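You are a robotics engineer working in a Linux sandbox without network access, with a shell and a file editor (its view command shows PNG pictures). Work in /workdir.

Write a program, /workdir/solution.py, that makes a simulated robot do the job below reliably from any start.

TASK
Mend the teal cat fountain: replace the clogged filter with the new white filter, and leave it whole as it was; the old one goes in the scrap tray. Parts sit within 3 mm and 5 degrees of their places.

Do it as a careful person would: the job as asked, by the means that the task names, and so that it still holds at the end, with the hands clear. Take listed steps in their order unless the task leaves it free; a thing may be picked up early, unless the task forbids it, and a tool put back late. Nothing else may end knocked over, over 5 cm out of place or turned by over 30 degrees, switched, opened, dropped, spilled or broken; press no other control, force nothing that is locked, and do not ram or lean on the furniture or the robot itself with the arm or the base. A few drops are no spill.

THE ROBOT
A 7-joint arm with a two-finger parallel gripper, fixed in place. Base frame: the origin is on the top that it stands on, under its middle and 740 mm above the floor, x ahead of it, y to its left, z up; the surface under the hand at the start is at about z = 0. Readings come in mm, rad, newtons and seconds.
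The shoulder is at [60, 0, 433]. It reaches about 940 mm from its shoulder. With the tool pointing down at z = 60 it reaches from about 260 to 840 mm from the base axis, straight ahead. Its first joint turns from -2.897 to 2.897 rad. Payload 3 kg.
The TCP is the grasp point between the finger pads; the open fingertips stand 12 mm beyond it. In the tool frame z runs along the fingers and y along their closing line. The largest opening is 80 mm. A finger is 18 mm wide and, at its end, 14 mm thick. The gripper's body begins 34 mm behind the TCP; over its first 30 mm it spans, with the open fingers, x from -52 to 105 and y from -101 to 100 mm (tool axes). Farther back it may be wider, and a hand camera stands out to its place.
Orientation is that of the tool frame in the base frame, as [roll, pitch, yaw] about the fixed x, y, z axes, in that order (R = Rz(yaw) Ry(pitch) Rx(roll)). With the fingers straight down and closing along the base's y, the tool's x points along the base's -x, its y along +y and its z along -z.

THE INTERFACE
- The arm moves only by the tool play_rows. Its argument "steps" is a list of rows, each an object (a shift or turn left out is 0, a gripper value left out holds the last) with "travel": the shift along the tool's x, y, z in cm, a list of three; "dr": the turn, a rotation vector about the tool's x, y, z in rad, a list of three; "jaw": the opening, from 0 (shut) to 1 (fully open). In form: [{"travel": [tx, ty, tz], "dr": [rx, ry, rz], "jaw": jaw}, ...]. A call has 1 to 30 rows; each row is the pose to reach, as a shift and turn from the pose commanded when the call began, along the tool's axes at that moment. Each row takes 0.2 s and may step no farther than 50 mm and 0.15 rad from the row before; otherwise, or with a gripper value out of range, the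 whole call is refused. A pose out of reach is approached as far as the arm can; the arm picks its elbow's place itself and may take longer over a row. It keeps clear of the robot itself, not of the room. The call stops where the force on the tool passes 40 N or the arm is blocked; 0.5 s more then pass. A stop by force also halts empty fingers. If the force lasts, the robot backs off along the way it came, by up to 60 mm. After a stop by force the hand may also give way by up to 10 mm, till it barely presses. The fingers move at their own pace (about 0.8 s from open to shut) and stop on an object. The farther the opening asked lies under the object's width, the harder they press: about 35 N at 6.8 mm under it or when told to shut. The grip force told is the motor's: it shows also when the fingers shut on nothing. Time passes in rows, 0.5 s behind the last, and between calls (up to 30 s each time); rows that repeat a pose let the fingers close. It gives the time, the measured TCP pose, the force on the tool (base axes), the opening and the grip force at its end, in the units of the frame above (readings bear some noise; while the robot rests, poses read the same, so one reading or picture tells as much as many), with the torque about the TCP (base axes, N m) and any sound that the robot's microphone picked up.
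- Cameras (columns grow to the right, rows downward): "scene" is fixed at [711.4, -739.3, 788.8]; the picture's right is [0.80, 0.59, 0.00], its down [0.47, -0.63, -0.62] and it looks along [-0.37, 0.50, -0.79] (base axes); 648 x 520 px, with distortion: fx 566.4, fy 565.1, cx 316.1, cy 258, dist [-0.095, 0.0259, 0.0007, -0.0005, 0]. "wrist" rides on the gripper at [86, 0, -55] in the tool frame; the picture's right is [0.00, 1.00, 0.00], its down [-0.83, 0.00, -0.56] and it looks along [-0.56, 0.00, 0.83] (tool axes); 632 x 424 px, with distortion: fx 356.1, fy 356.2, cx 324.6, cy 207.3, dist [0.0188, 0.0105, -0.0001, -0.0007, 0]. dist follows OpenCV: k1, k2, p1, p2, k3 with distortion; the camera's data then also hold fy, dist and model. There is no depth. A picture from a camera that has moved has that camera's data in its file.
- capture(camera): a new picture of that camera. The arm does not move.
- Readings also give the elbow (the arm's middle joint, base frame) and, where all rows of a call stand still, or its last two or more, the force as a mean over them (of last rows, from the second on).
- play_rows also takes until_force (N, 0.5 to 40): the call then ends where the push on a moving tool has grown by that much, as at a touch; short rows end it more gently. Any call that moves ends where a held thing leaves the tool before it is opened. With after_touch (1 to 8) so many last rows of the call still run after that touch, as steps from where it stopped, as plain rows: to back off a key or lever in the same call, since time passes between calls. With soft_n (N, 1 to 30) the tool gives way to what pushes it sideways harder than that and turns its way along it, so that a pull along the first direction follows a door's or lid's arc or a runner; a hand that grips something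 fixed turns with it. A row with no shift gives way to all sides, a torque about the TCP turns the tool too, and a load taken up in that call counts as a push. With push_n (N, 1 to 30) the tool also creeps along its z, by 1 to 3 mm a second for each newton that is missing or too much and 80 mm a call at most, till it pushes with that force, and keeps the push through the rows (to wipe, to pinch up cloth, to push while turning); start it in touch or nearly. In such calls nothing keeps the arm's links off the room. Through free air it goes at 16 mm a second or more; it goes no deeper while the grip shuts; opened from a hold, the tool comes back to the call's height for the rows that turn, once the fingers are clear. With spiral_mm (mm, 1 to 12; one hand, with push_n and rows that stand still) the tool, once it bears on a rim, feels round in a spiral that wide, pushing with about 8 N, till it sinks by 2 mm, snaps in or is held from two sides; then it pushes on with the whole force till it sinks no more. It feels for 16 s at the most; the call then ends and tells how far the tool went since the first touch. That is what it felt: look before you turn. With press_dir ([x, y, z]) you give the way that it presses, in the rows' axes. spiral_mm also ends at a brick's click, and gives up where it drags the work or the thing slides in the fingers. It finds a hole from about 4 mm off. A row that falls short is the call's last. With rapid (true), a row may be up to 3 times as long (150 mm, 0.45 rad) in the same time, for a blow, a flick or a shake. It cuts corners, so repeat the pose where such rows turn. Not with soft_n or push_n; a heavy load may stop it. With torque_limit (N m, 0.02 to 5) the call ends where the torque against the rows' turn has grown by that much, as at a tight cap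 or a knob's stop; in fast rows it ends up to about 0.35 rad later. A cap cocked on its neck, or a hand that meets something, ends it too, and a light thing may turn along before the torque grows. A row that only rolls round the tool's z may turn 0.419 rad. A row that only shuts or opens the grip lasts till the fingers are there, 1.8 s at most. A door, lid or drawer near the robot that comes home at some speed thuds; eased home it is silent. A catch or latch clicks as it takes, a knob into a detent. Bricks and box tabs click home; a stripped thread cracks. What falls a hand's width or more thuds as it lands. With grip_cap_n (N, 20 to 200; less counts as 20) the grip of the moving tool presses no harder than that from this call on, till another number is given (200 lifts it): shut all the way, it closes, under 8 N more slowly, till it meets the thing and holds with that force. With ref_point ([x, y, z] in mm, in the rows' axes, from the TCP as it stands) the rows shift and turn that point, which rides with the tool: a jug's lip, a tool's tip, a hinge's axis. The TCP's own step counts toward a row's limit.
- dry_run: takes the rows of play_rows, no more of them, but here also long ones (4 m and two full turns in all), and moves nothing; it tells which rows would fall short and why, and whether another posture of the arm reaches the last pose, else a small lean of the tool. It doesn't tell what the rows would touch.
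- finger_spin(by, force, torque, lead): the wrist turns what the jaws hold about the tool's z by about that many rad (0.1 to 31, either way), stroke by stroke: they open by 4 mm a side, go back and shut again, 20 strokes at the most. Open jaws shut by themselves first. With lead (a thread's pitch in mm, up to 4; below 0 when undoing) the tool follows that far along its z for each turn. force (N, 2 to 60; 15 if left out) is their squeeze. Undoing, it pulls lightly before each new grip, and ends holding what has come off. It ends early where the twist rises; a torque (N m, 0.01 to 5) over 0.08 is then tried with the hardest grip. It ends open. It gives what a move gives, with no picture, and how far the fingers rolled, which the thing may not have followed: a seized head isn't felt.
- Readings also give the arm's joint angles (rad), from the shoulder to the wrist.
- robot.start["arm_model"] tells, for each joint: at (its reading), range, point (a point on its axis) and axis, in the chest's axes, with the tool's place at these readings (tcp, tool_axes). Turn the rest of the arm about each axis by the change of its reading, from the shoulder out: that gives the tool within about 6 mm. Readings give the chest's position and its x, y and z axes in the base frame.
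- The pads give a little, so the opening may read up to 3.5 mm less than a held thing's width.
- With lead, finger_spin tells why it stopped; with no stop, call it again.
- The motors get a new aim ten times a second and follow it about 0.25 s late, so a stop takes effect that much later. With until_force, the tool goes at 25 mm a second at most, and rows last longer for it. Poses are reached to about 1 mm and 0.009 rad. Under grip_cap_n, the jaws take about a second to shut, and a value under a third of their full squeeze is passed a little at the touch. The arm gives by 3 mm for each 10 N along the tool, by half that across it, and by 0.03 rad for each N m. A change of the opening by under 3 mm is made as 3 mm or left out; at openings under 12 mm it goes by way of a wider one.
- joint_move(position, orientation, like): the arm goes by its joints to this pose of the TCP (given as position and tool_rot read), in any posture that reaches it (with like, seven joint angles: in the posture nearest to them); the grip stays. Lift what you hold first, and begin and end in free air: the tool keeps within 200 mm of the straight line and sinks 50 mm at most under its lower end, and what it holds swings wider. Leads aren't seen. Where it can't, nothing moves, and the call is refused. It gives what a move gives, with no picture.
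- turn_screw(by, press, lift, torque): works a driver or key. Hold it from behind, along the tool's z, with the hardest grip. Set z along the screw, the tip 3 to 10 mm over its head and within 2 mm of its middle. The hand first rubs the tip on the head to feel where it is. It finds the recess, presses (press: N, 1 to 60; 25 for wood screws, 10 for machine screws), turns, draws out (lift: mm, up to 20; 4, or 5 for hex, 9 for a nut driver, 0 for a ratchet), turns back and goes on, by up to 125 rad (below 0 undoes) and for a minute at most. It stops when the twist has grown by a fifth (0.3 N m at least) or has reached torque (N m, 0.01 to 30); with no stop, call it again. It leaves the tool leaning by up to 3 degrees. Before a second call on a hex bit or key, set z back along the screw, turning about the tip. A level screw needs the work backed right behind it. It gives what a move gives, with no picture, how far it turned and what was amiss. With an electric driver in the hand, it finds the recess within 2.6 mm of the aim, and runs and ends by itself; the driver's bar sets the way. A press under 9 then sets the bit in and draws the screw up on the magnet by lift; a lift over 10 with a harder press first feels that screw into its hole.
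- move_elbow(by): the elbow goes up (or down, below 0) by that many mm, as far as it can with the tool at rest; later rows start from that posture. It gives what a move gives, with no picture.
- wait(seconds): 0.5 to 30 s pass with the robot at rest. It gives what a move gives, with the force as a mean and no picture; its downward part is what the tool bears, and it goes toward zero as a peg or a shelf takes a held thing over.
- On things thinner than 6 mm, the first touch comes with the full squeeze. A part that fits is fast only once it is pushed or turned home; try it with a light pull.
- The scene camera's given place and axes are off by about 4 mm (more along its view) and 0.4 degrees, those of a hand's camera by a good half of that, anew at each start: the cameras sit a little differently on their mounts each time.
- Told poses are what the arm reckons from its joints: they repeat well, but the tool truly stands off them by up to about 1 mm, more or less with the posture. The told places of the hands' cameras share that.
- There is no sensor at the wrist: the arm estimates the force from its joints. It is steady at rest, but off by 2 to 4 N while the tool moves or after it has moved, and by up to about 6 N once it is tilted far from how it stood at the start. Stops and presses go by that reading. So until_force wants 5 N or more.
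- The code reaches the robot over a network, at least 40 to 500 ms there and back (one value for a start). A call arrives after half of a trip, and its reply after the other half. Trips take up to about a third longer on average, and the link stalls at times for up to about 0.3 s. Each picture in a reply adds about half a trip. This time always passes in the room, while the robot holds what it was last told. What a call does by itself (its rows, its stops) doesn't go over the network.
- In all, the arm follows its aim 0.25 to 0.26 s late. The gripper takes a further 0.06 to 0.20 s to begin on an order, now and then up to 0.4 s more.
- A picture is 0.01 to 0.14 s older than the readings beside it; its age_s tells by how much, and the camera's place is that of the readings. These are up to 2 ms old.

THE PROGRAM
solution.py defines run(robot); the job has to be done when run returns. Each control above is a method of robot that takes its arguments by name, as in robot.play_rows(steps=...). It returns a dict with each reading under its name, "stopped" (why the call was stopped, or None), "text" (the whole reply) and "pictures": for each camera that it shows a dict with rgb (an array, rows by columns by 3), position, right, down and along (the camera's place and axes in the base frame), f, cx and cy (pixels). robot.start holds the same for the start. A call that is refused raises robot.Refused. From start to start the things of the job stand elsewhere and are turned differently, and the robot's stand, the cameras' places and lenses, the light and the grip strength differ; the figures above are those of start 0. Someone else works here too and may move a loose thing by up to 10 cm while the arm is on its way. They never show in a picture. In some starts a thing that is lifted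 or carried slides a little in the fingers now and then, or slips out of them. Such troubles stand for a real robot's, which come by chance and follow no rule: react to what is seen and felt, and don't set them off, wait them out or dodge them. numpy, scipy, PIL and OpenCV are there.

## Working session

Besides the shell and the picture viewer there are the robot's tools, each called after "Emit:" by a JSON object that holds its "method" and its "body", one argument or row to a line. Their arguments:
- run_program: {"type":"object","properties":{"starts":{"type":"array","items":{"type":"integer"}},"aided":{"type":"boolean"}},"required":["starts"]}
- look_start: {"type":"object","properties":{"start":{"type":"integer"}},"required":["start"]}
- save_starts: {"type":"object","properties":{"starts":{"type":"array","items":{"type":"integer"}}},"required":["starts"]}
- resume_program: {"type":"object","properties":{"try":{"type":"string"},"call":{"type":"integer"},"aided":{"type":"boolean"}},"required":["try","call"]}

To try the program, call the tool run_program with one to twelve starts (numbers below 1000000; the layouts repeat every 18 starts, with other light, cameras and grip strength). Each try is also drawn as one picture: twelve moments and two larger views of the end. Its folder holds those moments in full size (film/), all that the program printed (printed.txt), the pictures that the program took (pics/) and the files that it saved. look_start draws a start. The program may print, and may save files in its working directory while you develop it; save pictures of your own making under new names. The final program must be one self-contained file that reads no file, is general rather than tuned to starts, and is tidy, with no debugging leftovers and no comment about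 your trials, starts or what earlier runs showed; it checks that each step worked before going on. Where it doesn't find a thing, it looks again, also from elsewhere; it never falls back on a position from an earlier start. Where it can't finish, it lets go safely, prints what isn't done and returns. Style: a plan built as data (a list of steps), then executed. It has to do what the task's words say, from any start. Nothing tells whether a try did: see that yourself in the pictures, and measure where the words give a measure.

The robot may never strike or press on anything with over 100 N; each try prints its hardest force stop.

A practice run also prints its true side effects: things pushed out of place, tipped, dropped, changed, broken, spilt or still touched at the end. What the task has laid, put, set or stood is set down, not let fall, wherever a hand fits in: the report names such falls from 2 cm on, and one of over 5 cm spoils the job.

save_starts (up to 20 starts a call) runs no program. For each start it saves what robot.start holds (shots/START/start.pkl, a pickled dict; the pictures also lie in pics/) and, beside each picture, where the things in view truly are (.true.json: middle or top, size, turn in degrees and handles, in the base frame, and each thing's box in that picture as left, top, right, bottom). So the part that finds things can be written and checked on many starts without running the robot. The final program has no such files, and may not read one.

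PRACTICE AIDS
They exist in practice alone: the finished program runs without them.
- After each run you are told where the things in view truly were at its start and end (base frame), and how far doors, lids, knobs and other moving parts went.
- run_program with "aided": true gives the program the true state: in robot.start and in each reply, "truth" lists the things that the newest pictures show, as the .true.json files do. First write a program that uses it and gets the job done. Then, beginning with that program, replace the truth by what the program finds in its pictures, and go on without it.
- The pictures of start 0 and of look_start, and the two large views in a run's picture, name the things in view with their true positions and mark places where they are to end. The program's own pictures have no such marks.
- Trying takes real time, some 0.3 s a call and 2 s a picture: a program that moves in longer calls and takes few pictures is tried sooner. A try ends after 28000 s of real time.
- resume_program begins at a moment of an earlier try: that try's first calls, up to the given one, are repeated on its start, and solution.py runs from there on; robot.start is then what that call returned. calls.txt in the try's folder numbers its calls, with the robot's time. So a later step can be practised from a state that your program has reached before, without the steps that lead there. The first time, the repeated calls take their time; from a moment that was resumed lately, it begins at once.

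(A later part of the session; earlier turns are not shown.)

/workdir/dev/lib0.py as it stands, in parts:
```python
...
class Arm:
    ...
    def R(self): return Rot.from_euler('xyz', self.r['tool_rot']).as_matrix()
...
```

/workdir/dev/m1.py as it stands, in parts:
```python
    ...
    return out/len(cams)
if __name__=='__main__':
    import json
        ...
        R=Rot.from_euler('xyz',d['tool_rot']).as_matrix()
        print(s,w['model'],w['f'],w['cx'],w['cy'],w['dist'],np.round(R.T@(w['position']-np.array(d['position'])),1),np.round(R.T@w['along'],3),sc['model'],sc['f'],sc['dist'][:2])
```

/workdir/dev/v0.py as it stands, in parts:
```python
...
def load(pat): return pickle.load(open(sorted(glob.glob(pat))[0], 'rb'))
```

Emit:
{"method": "run_program", "body": {
  "starts": [5],
  "aided": true
}}

```text
start 5: the program ran to its end; ended at 368 s after 288 calls; force stops 0; side effects: none; picture: runs/008_start5/film.png
truly, at the start (base frame, mm): cat fountain basin middle [423.0, 129.0, 32.0], turned -3.0 degrees; white filter middle [631.0, 78.0, 16.0], turned -102.0 degrees; drinking dish middle [423.0, 129.0, 85.0], turned -3.0 degrees; pump cover middle [423.0, 129.0, 27.0], turned -3.0 degrees; riser pipe middle [423.0, 129.0, 78.0], turned -3.0 degrees; fountain spout middle [423.0, 129.0, 109.0], turned -3.0 degrees; scrap top [776.0, 119.0, 4.0], turned 26.0 degrees; leaflet middle [426.0, 373.0, 133.0], turned 2.0 degrees; scrap tray middle [776.0, 119.0, 11.0], turned 26.0 degrees
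truly, at the end (base frame, mm): cat fountain basin middle [423.0, 129.0, 32.0], turned -3.0 degrees; drinking dish middle [423.0, 129.0, 85.0], turned -2.0 degrees; pump cover middle [423.0, 129.0, 27.0], turned -3.0 degrees; fountain spout middle [423.0, 129.0, 110.0], turned -3.0 degrees; clogged filter middle [777.0, 119.0, 20.0], turned -5.0 degrees; scrap top [777.0, 119.0, 4.0], turned 25.0 degrees; leaflet middle [426.0, 373.0, 133.0], turned 2.0 degrees; scrap tray middle [777.0, 119.0, 11.0], turned 25.0 degrees
, 0.09] w 32.7 g 38.9 stop None []
 ->[423. 129.  89.] t 346.6 p [423.3, 128.8, 92.3] rot [-3.141, 0.002, -3.14] F [-0.4, -0.2, 0.0] T [0.13, 0.07, 0.13] w 32.7 g 39.2 stop stopped in row 12: the force on the tool changed by as much as was asked; the commanded pose now lies on the row's line, as far along as the tool got []
grip 80 t 348.3 p [423.3, 128.8, 92.3] rot [-3.141, 0.002, -3.14] F [-0.3, -0.3, -0.4] T [0.13, 0.05, 0.12] w 79.8 g 0.0 stop None []
 ->[423. 129. 138.] t 349.5 p [423.2, 128.5, 138.0] rot [-3.141, 0.002, -3.14] F [-1.3, 1.3, 0.5] T [-0.14, -0.05, 0.04] w 79.8 g 0.2 stop None []
     {'name': 'drinking dish', 'centre': [423.0, 129.0, 85.0], 'size': [129.0, 129.0, 20.0], 'yaw': -2.0, 'tilt': 0, 'foot_top_z': [75.0, 95.0]}
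 ->[423.2 128.5 160. ] t 350.6 p [423.7, 128.3, 159.5] rot [-3.141, 0.002, -3.14] F [-1.6, 2.6, -0.7] T [-0.28, -0.09, 0.05] w 79.8 g 0.0 stop None []
 ->[ 470. -190.  160.] t 353.3 p [470.0, -190.3, 159.7] rot [3.14, 0.0, -3.14] F [-2.1, 0.1, -0.4] T [-0.1, -0.18, 0.01] w 79.8 g 0.1 stop None []
 ->[ 470. -190.   14.] t 355.7 p [470.7, -190.1, 14.1] rot [-3.141, 0.002, -3.14] F [-3.4, 0.6, 1.6] T [0.02, -0.4, 0.17] w 79.8 g 0.1 stop None []
grip 0 t 357.5 p [470.7, -190.1, 14.1] rot [-3.141, 0.002, -3.14] F [-3.5, 0.6, 1.5] T [0.03, -0.41, 0.16] w 30.9 g 38.5 stop None []
 ->[ 470. -190.  160.] t 359.2 p [470.0, -190.7, 159.9] rot [-3.141, 0.0, -3.142] F [-1.8, -0.4, -0.5] T [0.09, -0.16, 0.05] w 30.9 g 39.2 stop None []
 ->[423. 129. 160.] t 362.1 p [422.5, 129.4, 160.4] rot [3.14, 0.002, -3.14] F [-0.6, 0.0, 0.5] T [-0.02, -0.21, 0.15] w 30.9 g 39.0 stop None []
 ->[423. 129. 128.] t 363.1 p [423.0, 129.5, 127.9] rot [-3.141, 0.002, -3.14] F [-2.8, -0.5, -1.2] T [0.16, -0.32, 0.16] w 30.9 g 39.5 stop None []
 ->[423. 129. 107.] t 364.7 p [422.8, 129.2, 120.2] rot [-3.141, 0.002, -3.14] F [-1.1, 0.9, 0.1] T [-0.03, -0.12, 0.2] w 30.9 g 39.2 stop stopped in row 4: the force on the tool changed by as much as was asked; the commanded pose now lies on the row's line, as far along as the tool got []
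grip 80 t 366.6 p [422.7, 129.2, 120.1] rot [-3.141, 0.002, -3.14] F [-1.1, 1.0, -0.6] T [-0.01, -0.13, 0.18] w 80.1 g 0.1 stop None []
 ->[423. 129. 156.] t 367.8 p [422.7, 128.3, 155.6] rot [-3.141, 0.002, -3.142] F [-2.1, 0.7, -0.7] T [0.04, -0.11, 0.04] w 80.1 g 0.2 stop None []
     {'name': 'fountain spout', 'centre': [423.0, 129.0, 110.0], 'size': [32.0, 32.0, 24.0], 'yaw': -3.0, 'tilt': 0, 'foot_top_z': [98.0, 122.0]}
```

```bash
cd /workdir; grep -B1 -A1 "stopped in\|RESYNC\|name" runs/008_start5/printed.txt | sed -e 's/rot \[[^]]*\]//; s/ T \[[^]]*\]//; s/stop None \[\]//; s/the force on the tool changed.*//' | grep "stopped\|name\|RESY" | cut -c1-200
```

```text
     {'name': 'fountain spout', 'centre': [423.0, 129.0, 168.0], 'size': [32.0, 32.0, 24.0], 'yaw': -3.0, 'tilt': 0, 'foot_top_z': [156.0, 180.0]}
 ->[ 470. -190.    8.] t 29.2 p [470.0, -189.6, 14.7]  F [-0.3, 1.0, -0.6] w 30.9 g 39.2 stop stopped in row 6: 
     {'name': 'drinking dish', 'centre': [423.0, 129.0, 145.0], 'size': [129.0, 129.0, 20.0], 'yaw': -3.0, 'tilt': 0, 'foot_top_z': [135.0, 155.0]}
 ->[ 590. -130.   12.] t 76.3 p [590.0, -129.6, 17.8]  F [-0.2, 2.0, -1.4] w 32.7 g 38.9 stop stopped in row 6: 
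     {'name': 'riser pipe', 'centre': [423.0, 129.0, 137.0], 'size': [35.0, 35.0, 62.0], 'yaw': -3.0, 'tilt': 0, 'foot_top_z': [106.0, 168.0]}
 ->[ 720. -130.   35.] t 124.8 p [720.8, -130.2, 41.8]  F [-1.9, -0.8, -1.6] w 13.2 g 38.6 stop stopped in row 8: 
     {'name': 'pump cover', 'centre': [422.0, 129.0, 87.0], 'size': [56.0, 56.0, 39.0], 'yaw': -3.0, 'tilt': 0, 'foot_top_z': [68.0, 107.0]}
 ->[450. -90.  23.] t 172.3 p [450.1, -89.2, 28.6]  F [-1.4, 1.1, -3.0] w 56.1 g 38.9 stop stopped in row 7: 
     {'name': 'clogged filter', 'centre': [423.0, 129.0, 83.0], 'size': [45.0, 45.0, 32.0], 'yaw': -3.0, 'tilt': 0, 'foot_top_z': [67.0, 99.0]}
 ->[776. 119.  26.] t 219.7 p [776.8, 118.8, 31.8]  F [-2.0, 1.2, -1.0] w 45.3 g 38.8 stop stopped in row 7: 
 ->[423. 129.  31.] t 287.7 p [423.7, 129.7, 34.8]  F [-1.3, 1.0, -0.7] w 46.2 g 38.8 stop stopped in row 18: 
     {'name': 'white filter', 'centre': [424.0, 130.0, 23.0], 'size': [45.0, 45.0, 32.0], 'yaw': -102.0, 'tilt': 0, 'foot_top_z': [7.0, 39.0]}
 ->[423. 129.  32.] t 307.3 p [423.3, 129.0, 35.3]  F [-1.5, 0.0, -1.2] w 56.1 g 38.8 stop stopped in row 18: 
     {'name': 'pump cover', 'centre': [423.0, 129.0, 27.0], 'size': [56.0, 56.0, 39.0], 'yaw': -3.0, 'tilt': 0, 'foot_top_z': [7.0, 46.0]}
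 ->[423. 129.  84.] t 327.1 p [423.1, 128.7, 87.3]  F [-1.4, 1.1, -2.3] w 13.2 g 39.3 stop stopped in row 8: 
     {'name': 'riser pipe', 'centre': [423.0, 129.0, 78.0], 'size': [35.0, 35.0, 62.0], 'yaw': -4.0, 'tilt': 0, 'foot_top_z': [47.0, 109.0]}
 ->[423. 129.  89.] t 346.6 p [423.3, 128.8, 92.3]  F [-0.4, -0.2, 0.0] w 32.7 g 39.2 stop stopped in row 12: 
     {'name': 'drinking dish', 'centre': [423.0, 129.0, 85.0], 'size': [129.0, 129.0, 20.0], 'yaw': -2.0, 'tilt': 0, 'foot_top_z': [75.0, 95.0]}
 ->[423. 129. 107.] t 364.7 p [422.8, 129.2, 120.2]  F [-1.1, 0.9, 0.1] w 30.9 g 39.2 stop stopped in row 4: 
     {'name': 'fountain spout', 'centre': [423.0, 129.0, 110.0], 'size': [32.0, 32.0, 24.0], 'yaw': -3.0, 'tilt': 0, 'foot_top_z': [98.0, 122.0]}
```

```bash
cd /workdir; cat > dev/vis.py <<'EOF'
import numpy as np, cv2
from scipy.spatial.transform import Rotation

UP = np.array([0.0, 0.0, 1.0])


def unit(v):
    return v / np.maximum(np.linalg.norm(v, axis=-1, keepdims=True), 1e-9)


def spin(rotvec):
    return Rotation.from_rotvec(rotvec).as_matrix()


class View:
    """One picture with its camera model and its edge strengths."""

    def __init__(self, picture, mount=np.zeros(6)):
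        self.rgb = np.ascontiguousarray(picture["rgb"], np.uint8)
        self.size = np.array(self.rgb.shape[1::-1])
        self.focal = np.array([picture["f"], picture.get("fy", picture["f"])], float)
        self.centre = np.array([picture["cx"], picture["cy"]], float)
        self.dist = np.array(picture.get("dist", np.zeros(5)), float)
        self.told_origin = np.array(picture["position"], float)
        axes = np.array([picture["right"], picture["down"], picture["along"]], float).T
        self.told_axes = Rotation.from_matrix(axes).as_matrix()
        self.remount(mount)
        tone = cv2.GaussianBlur(np.sqrt(self.rgb.astype(np.float32) + 8), (0, 0), 0.7)
        self.gx = cv2.Sobel(tone, -1, 1, 0) / 8
        self.gy = cv2.Sobel(tone, -1, 0, 1) / 8
        self.grain = max(0.03, float(np.median(np.linalg.norm(self.gx, axis=2))))
        self.mask = np.zeros(self.rgb.shape[:2], np.uint8)

    def remount(self, mount):
        """Applies a shift and a turn, both in the camera's axes, to the told camera pose."""
        self.origin = self.told_origin + self.told_axes @ mount[:3]
        self.axes = self.told_axes @ spin(mount[3:])

    def project(self, points):
        q = (points - self.origin) @ self.axes
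        depth = np.maximum(q[..., 2], 1.0)
        x, y = np.clip(q[..., 0] / depth, -1.3, 1.3), np.clip(q[..., 1] / depth, -1.3, 1.3)
        k1, k2, p1, p2, k3 = self.dist
        r2 = x * x + y * y
        k = 1 + r2 * (k1 + r2 * (k2 + r2 * k3))
        bent = np.stack([x * k + 2 * p1 * x * y + p2 * (r2 + 2 * x * x),
                         y * k + p1 * (r2 + 2 * y * y) + 2 * p2 * x * y], -1)
        return bent * self.focal + self.centre

    def shows(self, uv, margin=3):
        """Which pixels lie inside the picture and beside the fingers."""
        inside = np.all((uv >= margin) & (uv <= self.size - 1 - margin), axis=-1)
        return inside & (self.pick(self.mask, uv) == 0)

    def pick(self, image, uv):
        px = np.clip(np.rint(uv), 0, self.size - 1).astype(np.int32)
        return image[px[..., 1], px[..., 0]]

    def edge(self, uv, normal):
        """Colour gradient across the model's edge, less the one along it; uv is rows x columns x 2."""
        u, v = uv[..., 0].astype(np.float32), uv[..., 1].astype(np.float32)
        gx, gy = (cv2.remap(g, u, v, cv2.INTER_LINEAR) for g in (self.gx, self.gy))
        nx, ny = normal[..., :1].astype(np.float32), normal[..., 1:].astype(np.float32)
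        across = np.linalg.norm(gx * nx + gy * ny, axis=-1)
        along = np.linalg.norm(gy * nx - gx * ny, axis=-1)
        return across, along

    def strength(self, across, along):
        clear = np.maximum(across - 1.5 * along - self.grain, 0)
        return clear / (clear + 2.5 * self.grain)


class Body:
    """A round part: its closed profile of (radius, height) corners, with the foot's middle and the axis."""

    def __init__(self, profile, foot, axis=UP):
        self.profile = np.array(profile, float)
        self.foot = np.array(foot, float)
        self.axis = unit(np.array(axis, float))

    def frame(self):
        side = np.eye(3)[np.argmin(np.abs(self.axis))]
        first = unit(side - self.axis * (side @ self.axis))
        return np.stack([first, np.cross(self.axis, first), self.axis], 1)

    def hides(self, points, eye):
        """Which of the points this body hides from the eye."""
        frame = self.frame()
        p, d = (points - self.foot) @ frame, (eye - points) @ frame
        (r0, z0), (r1, z1) = self.profile.T[:, :, None], np.roll(self.profile, -1, 0).T[:, :, None]
        flat = np.abs(z1 - z0) < 1e-6
        slope = (r1 - r0) / np.where(flat, 1, z1 - z0)
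        rp, rd = r0 + slope * (p[:, 2] - z0), slope * d[:, 2]
        a = d[:, 0] ** 2 + d[:, 1] ** 2 - rd ** 2
        b = p[:, 0] * d[:, 0] + p[:, 1] * d[:, 1] - rp * rd
        c = p[:, 0] ** 2 + p[:, 1] ** 2 - rp ** 2
        with np.errstate(all="ignore"):
            root = np.sqrt(b * b - a * c)
            hit = np.zeros(root.shape, bool)
            for t in ((-b - root) / a, (-b + root) / a):
                z = p[:, 2] + t * d[:, 2]
                hit |= ~flat & (t > 0) & (t < 1) & ((z - z0) * (z - z1) <= 0)
            t = (z0 - p[:, 2]) / d[:, 2]
            r = np.hypot(p[:, 0] + t * d[:, 0], p[:, 1] + t * d[:, 1])
            hit |= flat & (t > 0) & (t < 1) & ((r - r0) * (r - r1) <= 0)
        return hit.any(0)

    def edges(self, view, others=(), spacing=4.0):
        """Visible points of its creases and outlines, with their normals in the picture."""
        frame = self.frame()
        eye = (view.origin - self.foot) @ frame
        step = spacing * np.linalg.norm(eye) / view.focal[0]
        bearing, reach = np.arctan2(eye[1], eye[0]), max(np.hypot(eye[0], eye[1]), 1e-6)
        ahead = np.roll(self.profile, -1, 0)
        along = unit(ahead - self.profile)
        out = np.stack([along[:, 1], -along[:, 0]], 1)
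        corner = unit(out + np.roll(out, 1, 0))
        rows = []
        for i, (r, z) in enumerate(self.profile):
            if r > 0:
                count = int(np.clip(2 * np.pi * r / step, 12, 160))
                turn = bearing + 2 * np.pi * (np.arange(count) + 0.5) / count
                rows.append(np.stack(np.broadcast_arrays(turn, r, z, *corner[i], 1.0, 0.0, 0.0, i, 0.0), 1))
            length = np.linalg.norm(ahead[i] - self.profile[i])
            if out[i, 0] > 0.05 and length > step:
                cosine = (r - out[i, 1] * (eye[2] - z) / out[i, 0]) / reach
                if abs(cosine) < 1:
                    share = (np.arange(int(length / step)) + 0.5) / int(length / step)
                    rr, zz = (self.profile[i] + share[:, None] * (ahead[i] - self.profile[i])).T
                    for turn in bearing + np.arccos(cosine) * np.array([-1, 1]):
                        rows.append(np.stack(np.broadcast_arrays(turn, rr, zz, *out[i], 0.0, *along[i], i, share), 1))
        turn, r, z, nr, nz, round_, tr, tz, idx, share = np.concatenate(rows).T
        radial = np.stack([np.cos(turn), np.sin(turn), 0 * turn], 1) @ frame.T
        points = self.foot + radial * r[:, None] + self.axis * z[:, None]
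        lifted = points + 0.15 * (radial * nr[:, None] + self.axis * nz[:, None])
        tangent = np.cross(self.axis, radial) * round_[:, None] + radial * tr[:, None] + self.axis * tz[:, None]
        uv = view.project(points)
        keep = np.flatnonzero(view.shows(uv))
        for body in (self, *others):
            keep = keep[~body.hides(lifted[keep], view.origin)]
        run = unit(view.project(points[keep] + 0.1 * tangent[keep]) - uv[keep])
        self.dbg = (idx[keep].astype(int), share[keep], radial[keep], round_[keep])
        return points[keep], np.stack([run[:, 1], -run[:, 0]], 1)


def match(view, uv, normal, sigma):
    """For each model point, the offset to the picture's edge near it and the trust in that edge."""
    offsets = np.arange(-np.ceil(2.5 * sigma + 1), np.ceil(2.5 * sigma + 1) + 0.1, 0.5)
    across, along = view.edge(uv[:, None] + offsets[None, :, None] * normal[:, None], normal[:, None])
    left, mid, right = across[:, :-2], across[:, 1:-1], across[:, 2:]
    peak = (mid > left) & (mid >= right)
    where = offsets[1:-1] + 0.25 * (left - right) / np.where(peak, left - 2 * mid + right, -1) * peak
    weight = peak * view.strength(mid, along[:, 1:-1]) * np.exp(-0.5 * (where / sigma) ** 2)
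    total = weight.sum(1)
    return (weight * where).sum(1) / np.maximum(total, 1e-9), total / (total + 0.25), weight.max(1)
EOF
cat > dev/prof.py <<'EOF'
P = dict(
 basin=[(0,0),(74,0),(92,63),(88,63),(72,12),(67,7),(32,7),(32,10),(30,10),(30,7),(12.5,7),(12.5,38),(11,40),(4.8,40),(4.8,62),(3.2,65),(0,65)],
 filter=[(13.5,0),(21.5,0),(22.6,1),(22.6,31),(21.5,32),(13.5,32)],
 cover=[(25,0),(28,0),(28,37),(26,39),(6,39),(6,36),(25,36)],
 riser=[(6,0),(17.5,0),(17.5,2.5),(11.5,2.5),(11.5,28),(6.7,28),(6.7,60),(5.4,62),(3.6,62),(3.6,22),(6,22)],
 dish=[(7.5,0),(56,0),(64.5,14),(62.5,14),(54,3),(16.5,3),(16.5,19),(15.5,20),(7.5,20)],
 spout=[(7.5,0),(16,0),(16,17),(10,24),(2.5,24),(2.5,12),(7.5,12)],
)
EOF
cat > dev/ds8.py <<'EOF'
import sys; sys.path.insert(0,'dev')
from vis import *
import pickle, glob
FOOT=dict(basin=0,filter=7,cover=7,riser=47,dish=75,spout=97)
ORDER=['basin','filter','cover','riser','dish','spout']
def fingers(view, tcp, R, w):
    view.mask[:]=0
    for s in (-1,1):
        h=w/2
        for box in ([(x,s*(h+y),z) for x in (-10.5,10.5) for y,z in ((-1.5,13.5),(15.5,13.5),(-1.5,-11),(18,-11))],
                    [(x,s*(h+y),z) for x in (-12,12) for y,z in ((3,-8),(19,-8),(12,-40),(34,-40))]):
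            uv=view.project(tcp+np.array(box)@R.T)
            cv2.fillConvexPoly(view.mask,cv2.convexHull(uv.astype(np.int32)),1)
def dataset():
    out=[]
    for f in sorted(glob.glob('runs/008_start5/*.pkl')):
        d=pickle.load(open(f,'rb')); n=d['name'].split('_')
        if n[0]=='stack':
            top={'clog':'filter','empty':'basin'}.get(n[1],n[1])
            objs=[(p,'st_'+p,(423,129,FOOT[p])) for p in ORDER[:ORDER.index(top)+1]]
        elif n[0]=='parked':
            xy=dict(spout=(470,-190,0),dish=(590,-130,0),riser=(720,-130,0),cover=(450,-90,0),clog=(776,119,4),white=(631,78,0))[n[1]]
            objs=[({'clog':'filter','white':'filter'}.get(n[1],n[1]),'pk_'+n[1],xy)]
        else: continue
        v=View(d); v.d=d; v.name=d['name']; fingers(v,d['tcp'],d['R'],d['width']); out.append((v,objs))
    return out
def draw(v,bodies,scale=3,crop=None):
    im=cv2.resize(v.rgb[:,:,::-1],None,fx=scale,fy=scale,interpolation=cv2.INTER_CUBIC)
    m=cv2.resize(v.mask,None,fx=scale,fy=scale,interpolation=cv2.INTER_NEAREST)
    cv2.drawContours(im,cv2.findContours(m,cv2.RETR_LIST,cv2.CHAIN_APPROX_NONE)[0],-1,(0,255,0),1)
    for b in bodies:
        p,n=b.edges(v,[o for o in bodies if o is not b])
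        for u in (v.project(p)+.5)*scale-.5: cv2.circle(im,(int(round(u[0]*16)),int(round(u[1]*16))),int(16*scale/3),(0,0,255),-1,cv2.LINE_AA,4)
    if crop: im=im[int(crop[1]*scale):int(crop[3]*scale),int(crop[0]*scale):int(crop[2]*scale)]
    return im
def tile(ims,cols,out):
    h=max(i.shape[0] for i in ims); w=max(i.shape[1] for i in ims); rows=(len(ims)+cols-1)//cols
    W=np.zeros((rows*h,cols*w,3),np.uint8)
    for k,i in enumerate(ims): W[k//cols*h:k//cols*h+i.shape[0],k%cols*w:k%cols*w+i.shape[1]]=i
    cv2.imwrite(out,W)
if __name__=='__main__':
    from prof import P
    D={v.name:(v,o) for v,o in dataset()}
    ims=[draw(D[n][0],[Body(P[p],f) for p,_,f in D[n][1]],1.5) for n in ('stack_spout_a','stack_riser_d','stack_empty_d','stack_empty_a')]
    tile(ims,2,'pics/a.png')
EOF
python3 dev/ds8.py
```

```text
(no output)
```

View /workdir/pics/a.png

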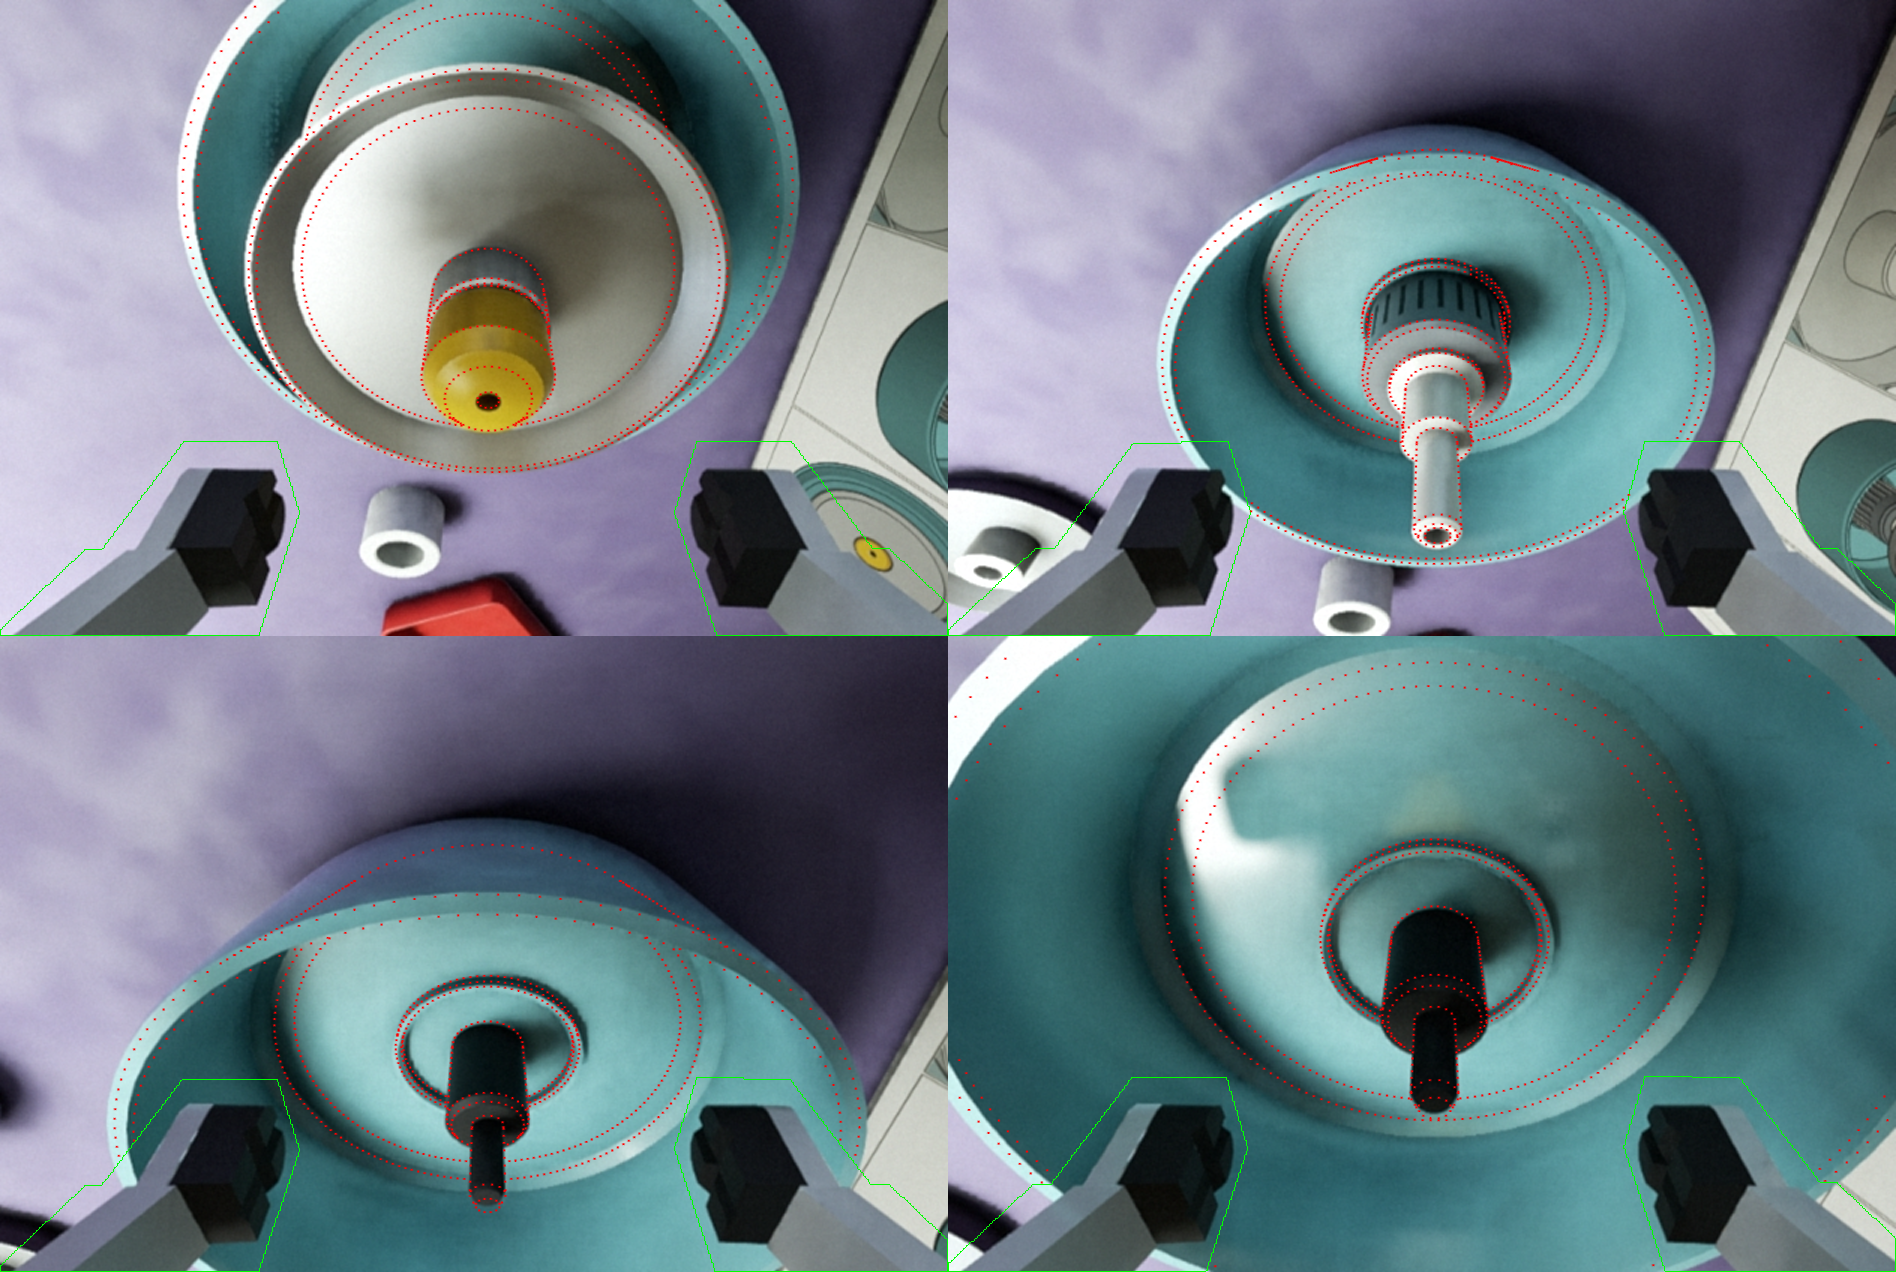

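```bash
cd /workdir; cat > dev/prof.py <<'EOF'
P = dict(
 basin=[(0,0),(83,0),(93,63),(89,63),(81,12),(75,7),(32.5,7),(32.5,10),(30.5,10),(30.5,7),(12.5,7),(12.5,36),(11,38),(4.8,38),(4.8,60),(3.2,63),(0,63)],
 filter=[(13.5,0),(21.5,0),(22.6,1),(22.6,31),(21.5,32),(13.5,32)],
 cover=[(25,0),(28,0),(28,37),(26,39),(6,39),(6,36),(25,36)],
 riser=[(6,0),(17.5,0),(17.5,2.5),(11.5,2.5),(11.5,28),(6.7,28),(6.7,60),(5.4,62),(3.6,62),(3.6,22),(6,22)],
 dish=[(7.5,0),(59,0),(65.5,14),(63.5,14),(56.5,3),(16.5,3),(16.5,19),(15.5,20),(7.5,20)],
 spout=[(7.5,0),(15,0),(16,15),(14,20.5),(2.5,24),(2.5,12),(7.5,12)],
)
EOF
cat > dev/ba.py <<'EOF'
from ds8 import *
from prof import P
import pprint
np.set_printoptions(precision=2,suppress=True,linewidth=200)
D=dataset(); P={k:np.array(v,float) for k,v in P.items()}; P0={k:v.copy() for k,v in P.items()}
feet={}
for v,o in D:
    for p,k,f in o: feet[k]=np.array(f,float)
feet0={k:v.copy() for k,v in feet.items()}
ix={}; n=6
for k in feet: ix[k]=n; n+=3
for k in P: ix[k]=n; n+=2*len(P[k])
for i in range(len(D)): ix[i]=n; n+=3
mount=np.zeros(6); shake=np.zeros((len(D),3))
for it,sig in enumerate([4,4,3,3,3,2,2,2,1.5,1.5,1.5,1,1,1,1,1]):
    H=np.zeros((n,n)); g=np.zeros(n); tot=0; cnt=0
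    for vi,(v,o) in enumerate(D):
        v.remount(mount); v.origin=v.origin+shake[vi]
        bodies=[Body(P[p],feet[k]) for p,k,_ in o]
        for b,(p,k,_) in zip(bodies,o):
            pts,nr=b.edges(v,[x for x in bodies if x is not b])
            if len(pts)<5: continue
            idx,share,radial,rnd=b.dbg
            uv=v.project(pts); off,w,_=match(v,uv,nr,sig)
            G=np.stack([((v.project(pts+0.01*e)-uv)*nr).sum(1)/0.01 for e in np.eye(3)],1)
            J=np.zeros((len(pts),n)); J[:,ix[k]:ix[k]+3]=G; J[:,ix[vi]:ix[vi]+3]=-G
            J[:,:3]=-G@v.told_axes; J[:,3:6]=-np.cross(pts-v.origin,G)@v.axes
            m=len(P[p]); a=np.arange(len(pts)); gr=(G*radial).sum(1)
            for ii,ww in ((idx,1-share),((idx+1)%m,share)):
                J[a,ix[p]+2*ii]+=gr*ww; J[a,ix[p]+2*ii+1]+=G[:,2]*ww
            w=w/(1+(off/0.7/sig)**2)
            H+=J.T@(J*w[:,None]); g+=J.T@(w*off); tot+=(w*off**2).sum(); cnt+=w.sum()
    def prior(i,cur,s):
        H[i,i]+=1/s**2; g[i]-=cur/s**2
    for i in range(6): prior(i,mount[i],3 if i<3 else .005)
    for k in feet:
        for j in range(3): prior(ix[k]+j,feet[k][j]-feet0[k][j],2 if j<2 else 0.05)
    for k in P:
        for j in range(2*len(P[k])): prior(ix[k]+j,(P[k]-P0[k]).ravel()[j],0.8 if P0[k].ravel()[j]!=0 else 0.001)
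        m=len(P[k])
        for j in range(m):
            for c in (0,1):
                if P0[k][j,c]==P0[k][(j+1)%m,c]:
                    a,b=ix[k]+2*j+c,ix[k]+2*((j+1)%m)+c; dd=P[k][j,c]-P[k][(j+1)%m,c]; W=1e4
                    H[a,a]+=W;H[b,b]+=W;H[a,b]-=W;H[b,a]-=W;g[a]-=W*dd;g[b]+=W*dd
    for vi in range(len(D)):
        for j in range(3): prior(ix[vi]+j,shake[vi,j],0.05)
    x=np.linalg.solve(H,g); mount+=x[:6]
    for k in feet: feet[k]+=x[ix[k]:ix[k]+3]
    for k in P:
        P[k]+=x[ix[k]:ix[k]+2*len(P[k])].reshape(-1,2); P[k][P0[k]==0]=0
        m=len(P[k])
        for j in range(m):
            for c in (0,1):
                if P0[k][j,c]==P0[k][(j+1)%m,c]: P[k][(j+1)%m,c]=P[k][j,c]
    for vi in range(len(D)): shake[vi]+=x[ix[vi]:ix[vi]+3]
    if it%3==0: print(sig,np.sqrt(tot/cnt),cnt,mount[:3],np.degrees(mount[3:]))
for k in feet: print(k,feet[k])
for k in P: print(k,[tuple(x) for x in np.round(P[k],1).tolist()])
print(shake.std(0))
pickle.dump((mount,P,feet),open('dev/ba.pkl','wb'))
N={v.name:(v,o) for v,o in D}
ims=[draw(N[n][0],[Body(P[p],feet[k]) for p,k,f in N[n][1]],sc,cr) for n,sc,cr in (('stack_spout_a',1.5,(100,0,550,350)),('stack_empty_d',1.3,(60,100,590,424)),('parked_dish_a',1.8,(150,20,510,320)),('parked_spout_a',4.5,(250,160,400,280)),('parked_riser_a',3,(230,140,420,320)),('parked_cover_a',3,(220,110,430,290)))]
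tile(ims,3,'pics/a.png')
EOF
cd /workdir; time PYTHONPATH=dev python3 dev/ba.py
```

```text
Traceback (most recent call last):
  File "/workdir/dev/ba.py", line 1, in <module>
    from ds8 import *
  File "/workdir/dev/ds8.py", line 2, in <module>
    from vis import *
  File "/workdir/dev/vis.py", line 1, in <module>
    import numpy as np, cv2
ModuleNotFoundError: No module named 'cv2'

real	0m0.161s
user	0m0.210s
sys	0m0.018s
```

View /workdir/pics/a.png

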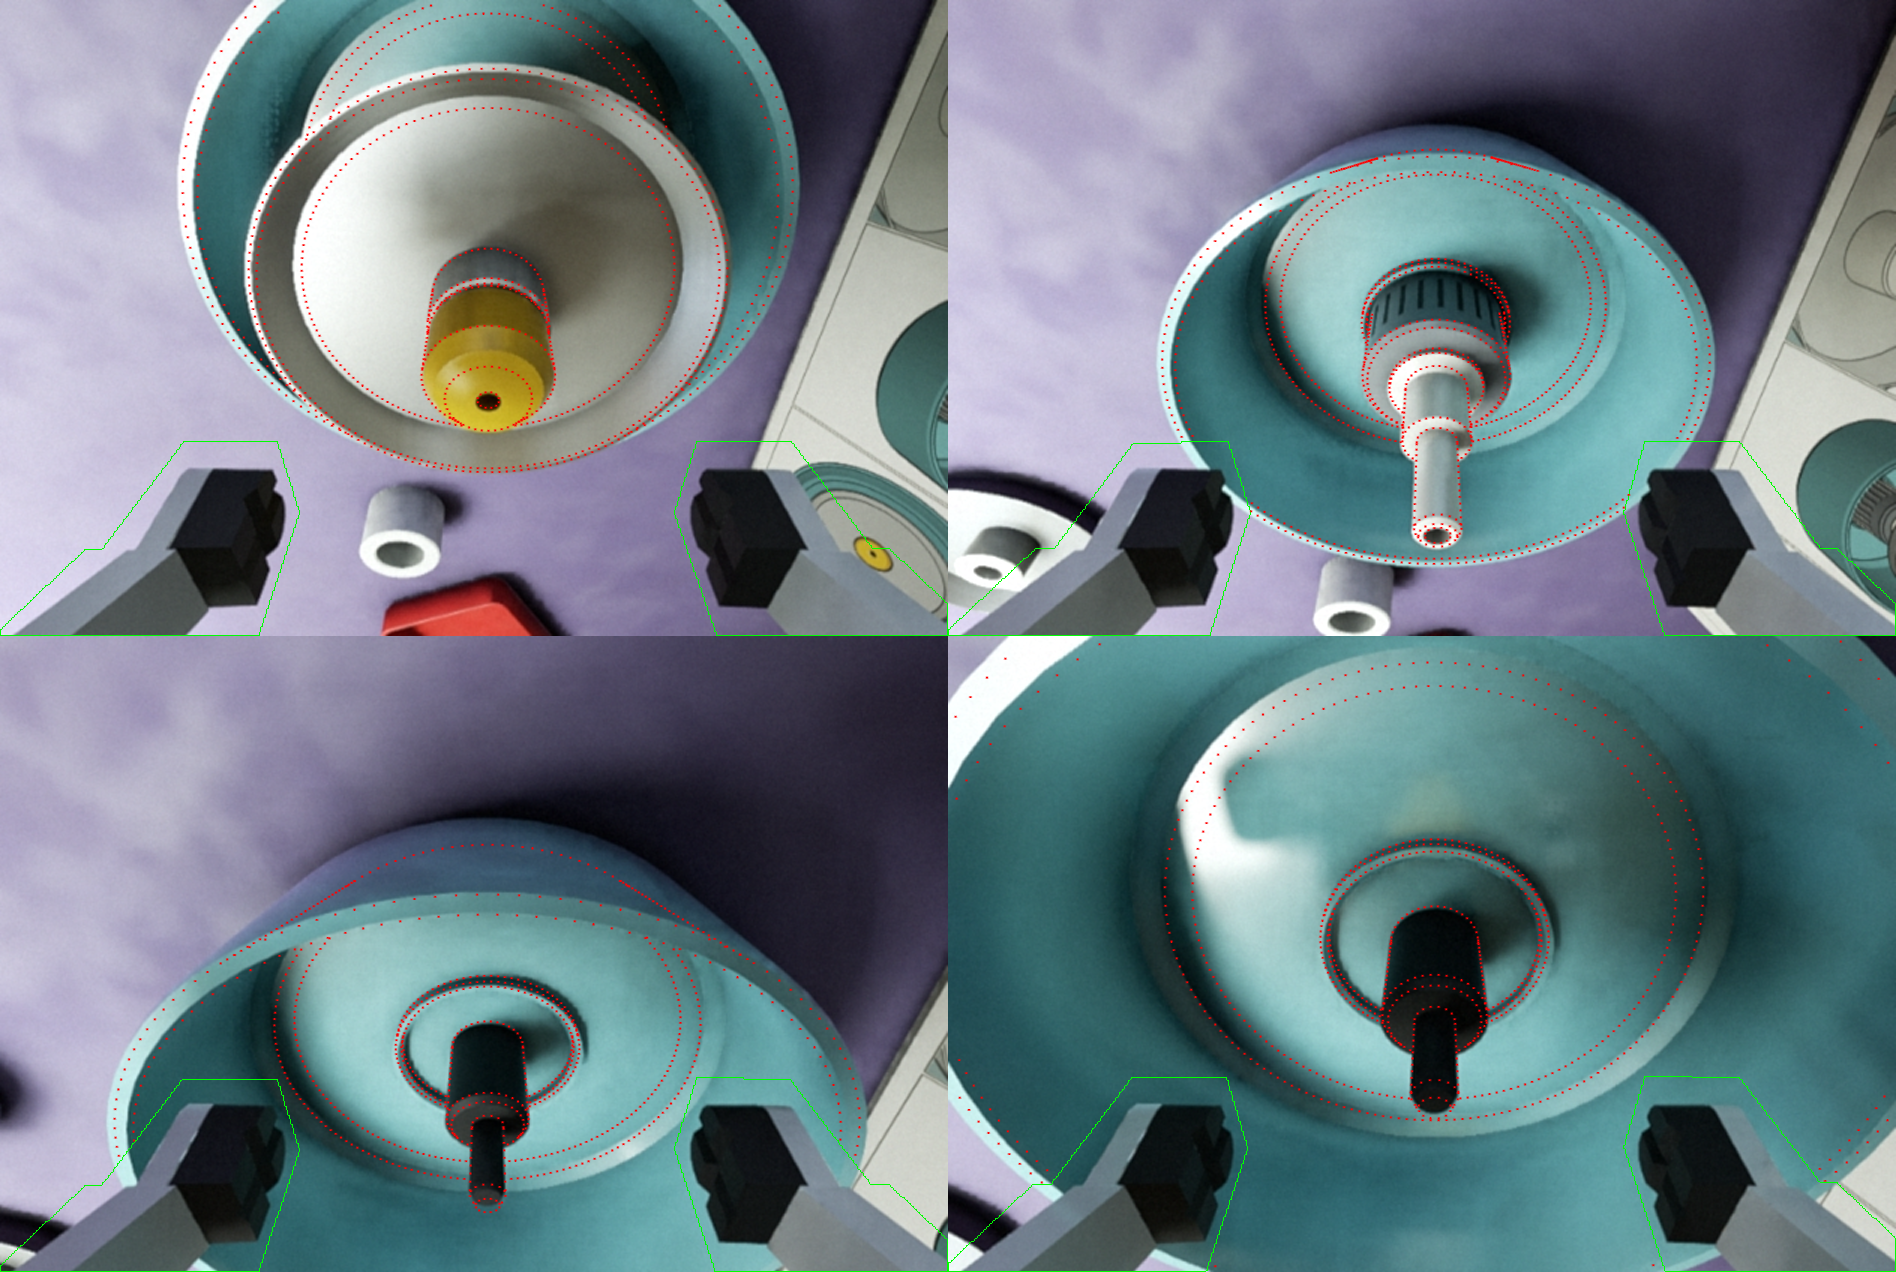

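```bash
cd /workdir; time python3 dev/ba.py
```

```text
4 1.3638019631577936 23245.968332097098 [-0.09 -0.65  0.63] [-0.05 -0.   -0.03]
3 0.7023718700124381 25840.785697421634 [-0.08 -1.16  0.85] [-0.08 -0.03 -0.07]
2 0.5226270049533303 24230.981579018004 [-0.03 -1.16  0.74] [-0.06 -0.05 -0.08]
1.5 0.43867013330211185 22455.83857879937 [ 0.01 -1.19  0.71] [-0.06 -0.05 -0.09]
1 0.3680270907024287 19418.341289496588 [ 0.04 -1.13  0.59] [-0.06 -0.05 -0.09]
1 0.3487692921280284 20081.22531481588 [ 0.05 -1.08  0.56] [-0.06 -0.06 -0.09]
st_basin [423.05 128.97  -0.  ]
st_filter [422.98 128.91   6.94]
st_cover [423.11 128.95   7.08]
st_riser [423.02 128.89  46.9 ]
st_dish [423.08 128.88  74.78]
st_spout [422.95 128.92  96.93]
pk_spout [ 470.38 -189.47    0.03]
pk_dish [ 590.25 -129.61    0.17]
pk_riser [ 720.64 -130.21    0.12]
pk_cover [449.8  -89.28  -0.04]
pk_clog [777.34 118.78   4.06]
pk_white [631.23  77.55   0.03]
basin [(0.0, 0.0), (84.1, 0.0), (93.5, 62.6), (89.3, 62.6), (79.9, 11.7), (75.0, 6.5), (32.1, 6.5), (32.1, 8.9), (29.9, 8.9), (29.9, 8.7), (12.9, 8.7), (12.9, 37.5), (12.9, 37.5), (4.8, 37.5), (4.8, 59.6), (3.8, 61.6), (0.0, 61.6)]
filter [(14.0, 0.0), (21.5, 0.0), (23.5, 0.8), (23.5, 30.6), (23.5, 30.6), (14.0, 30.6)]
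cover [(24.6, 0.0), (28.6, 0.0), (28.6, 36.7), (26.6, 38.9), (5.9, 38.9), (5.9, 38.4), (24.6, 38.4)]
riser [(6.0, 0.0), (18.0, 0.0), (18.0, 2.3), (12.0, 2.3), (12.0, 27.5), (7.0, 27.5), (7.0, 60.2), (5.9, 61.5), (3.7, 61.5), (3.7, 22.0), (6.0, 22.0)]
dish [(7.2, 0.0), (58.9, 0.0), (66.1, 12.3), (64.4, 12.3), (57.0, 0.9), (17.0, 0.9), (17.0, 18.1), (17.1, 18.4), (7.2, 18.4)]
spout [(7.5, 0.0), (16.1, 0.0), (15.9, 15.2), (13.0, 20.4), (2.7, 23.5), (2.7, 12.0), (7.5, 12.0)]
[0.06 0.06 0.05]
real	0m13.624s
user	0m22.302s
sys	0m0.498s
```

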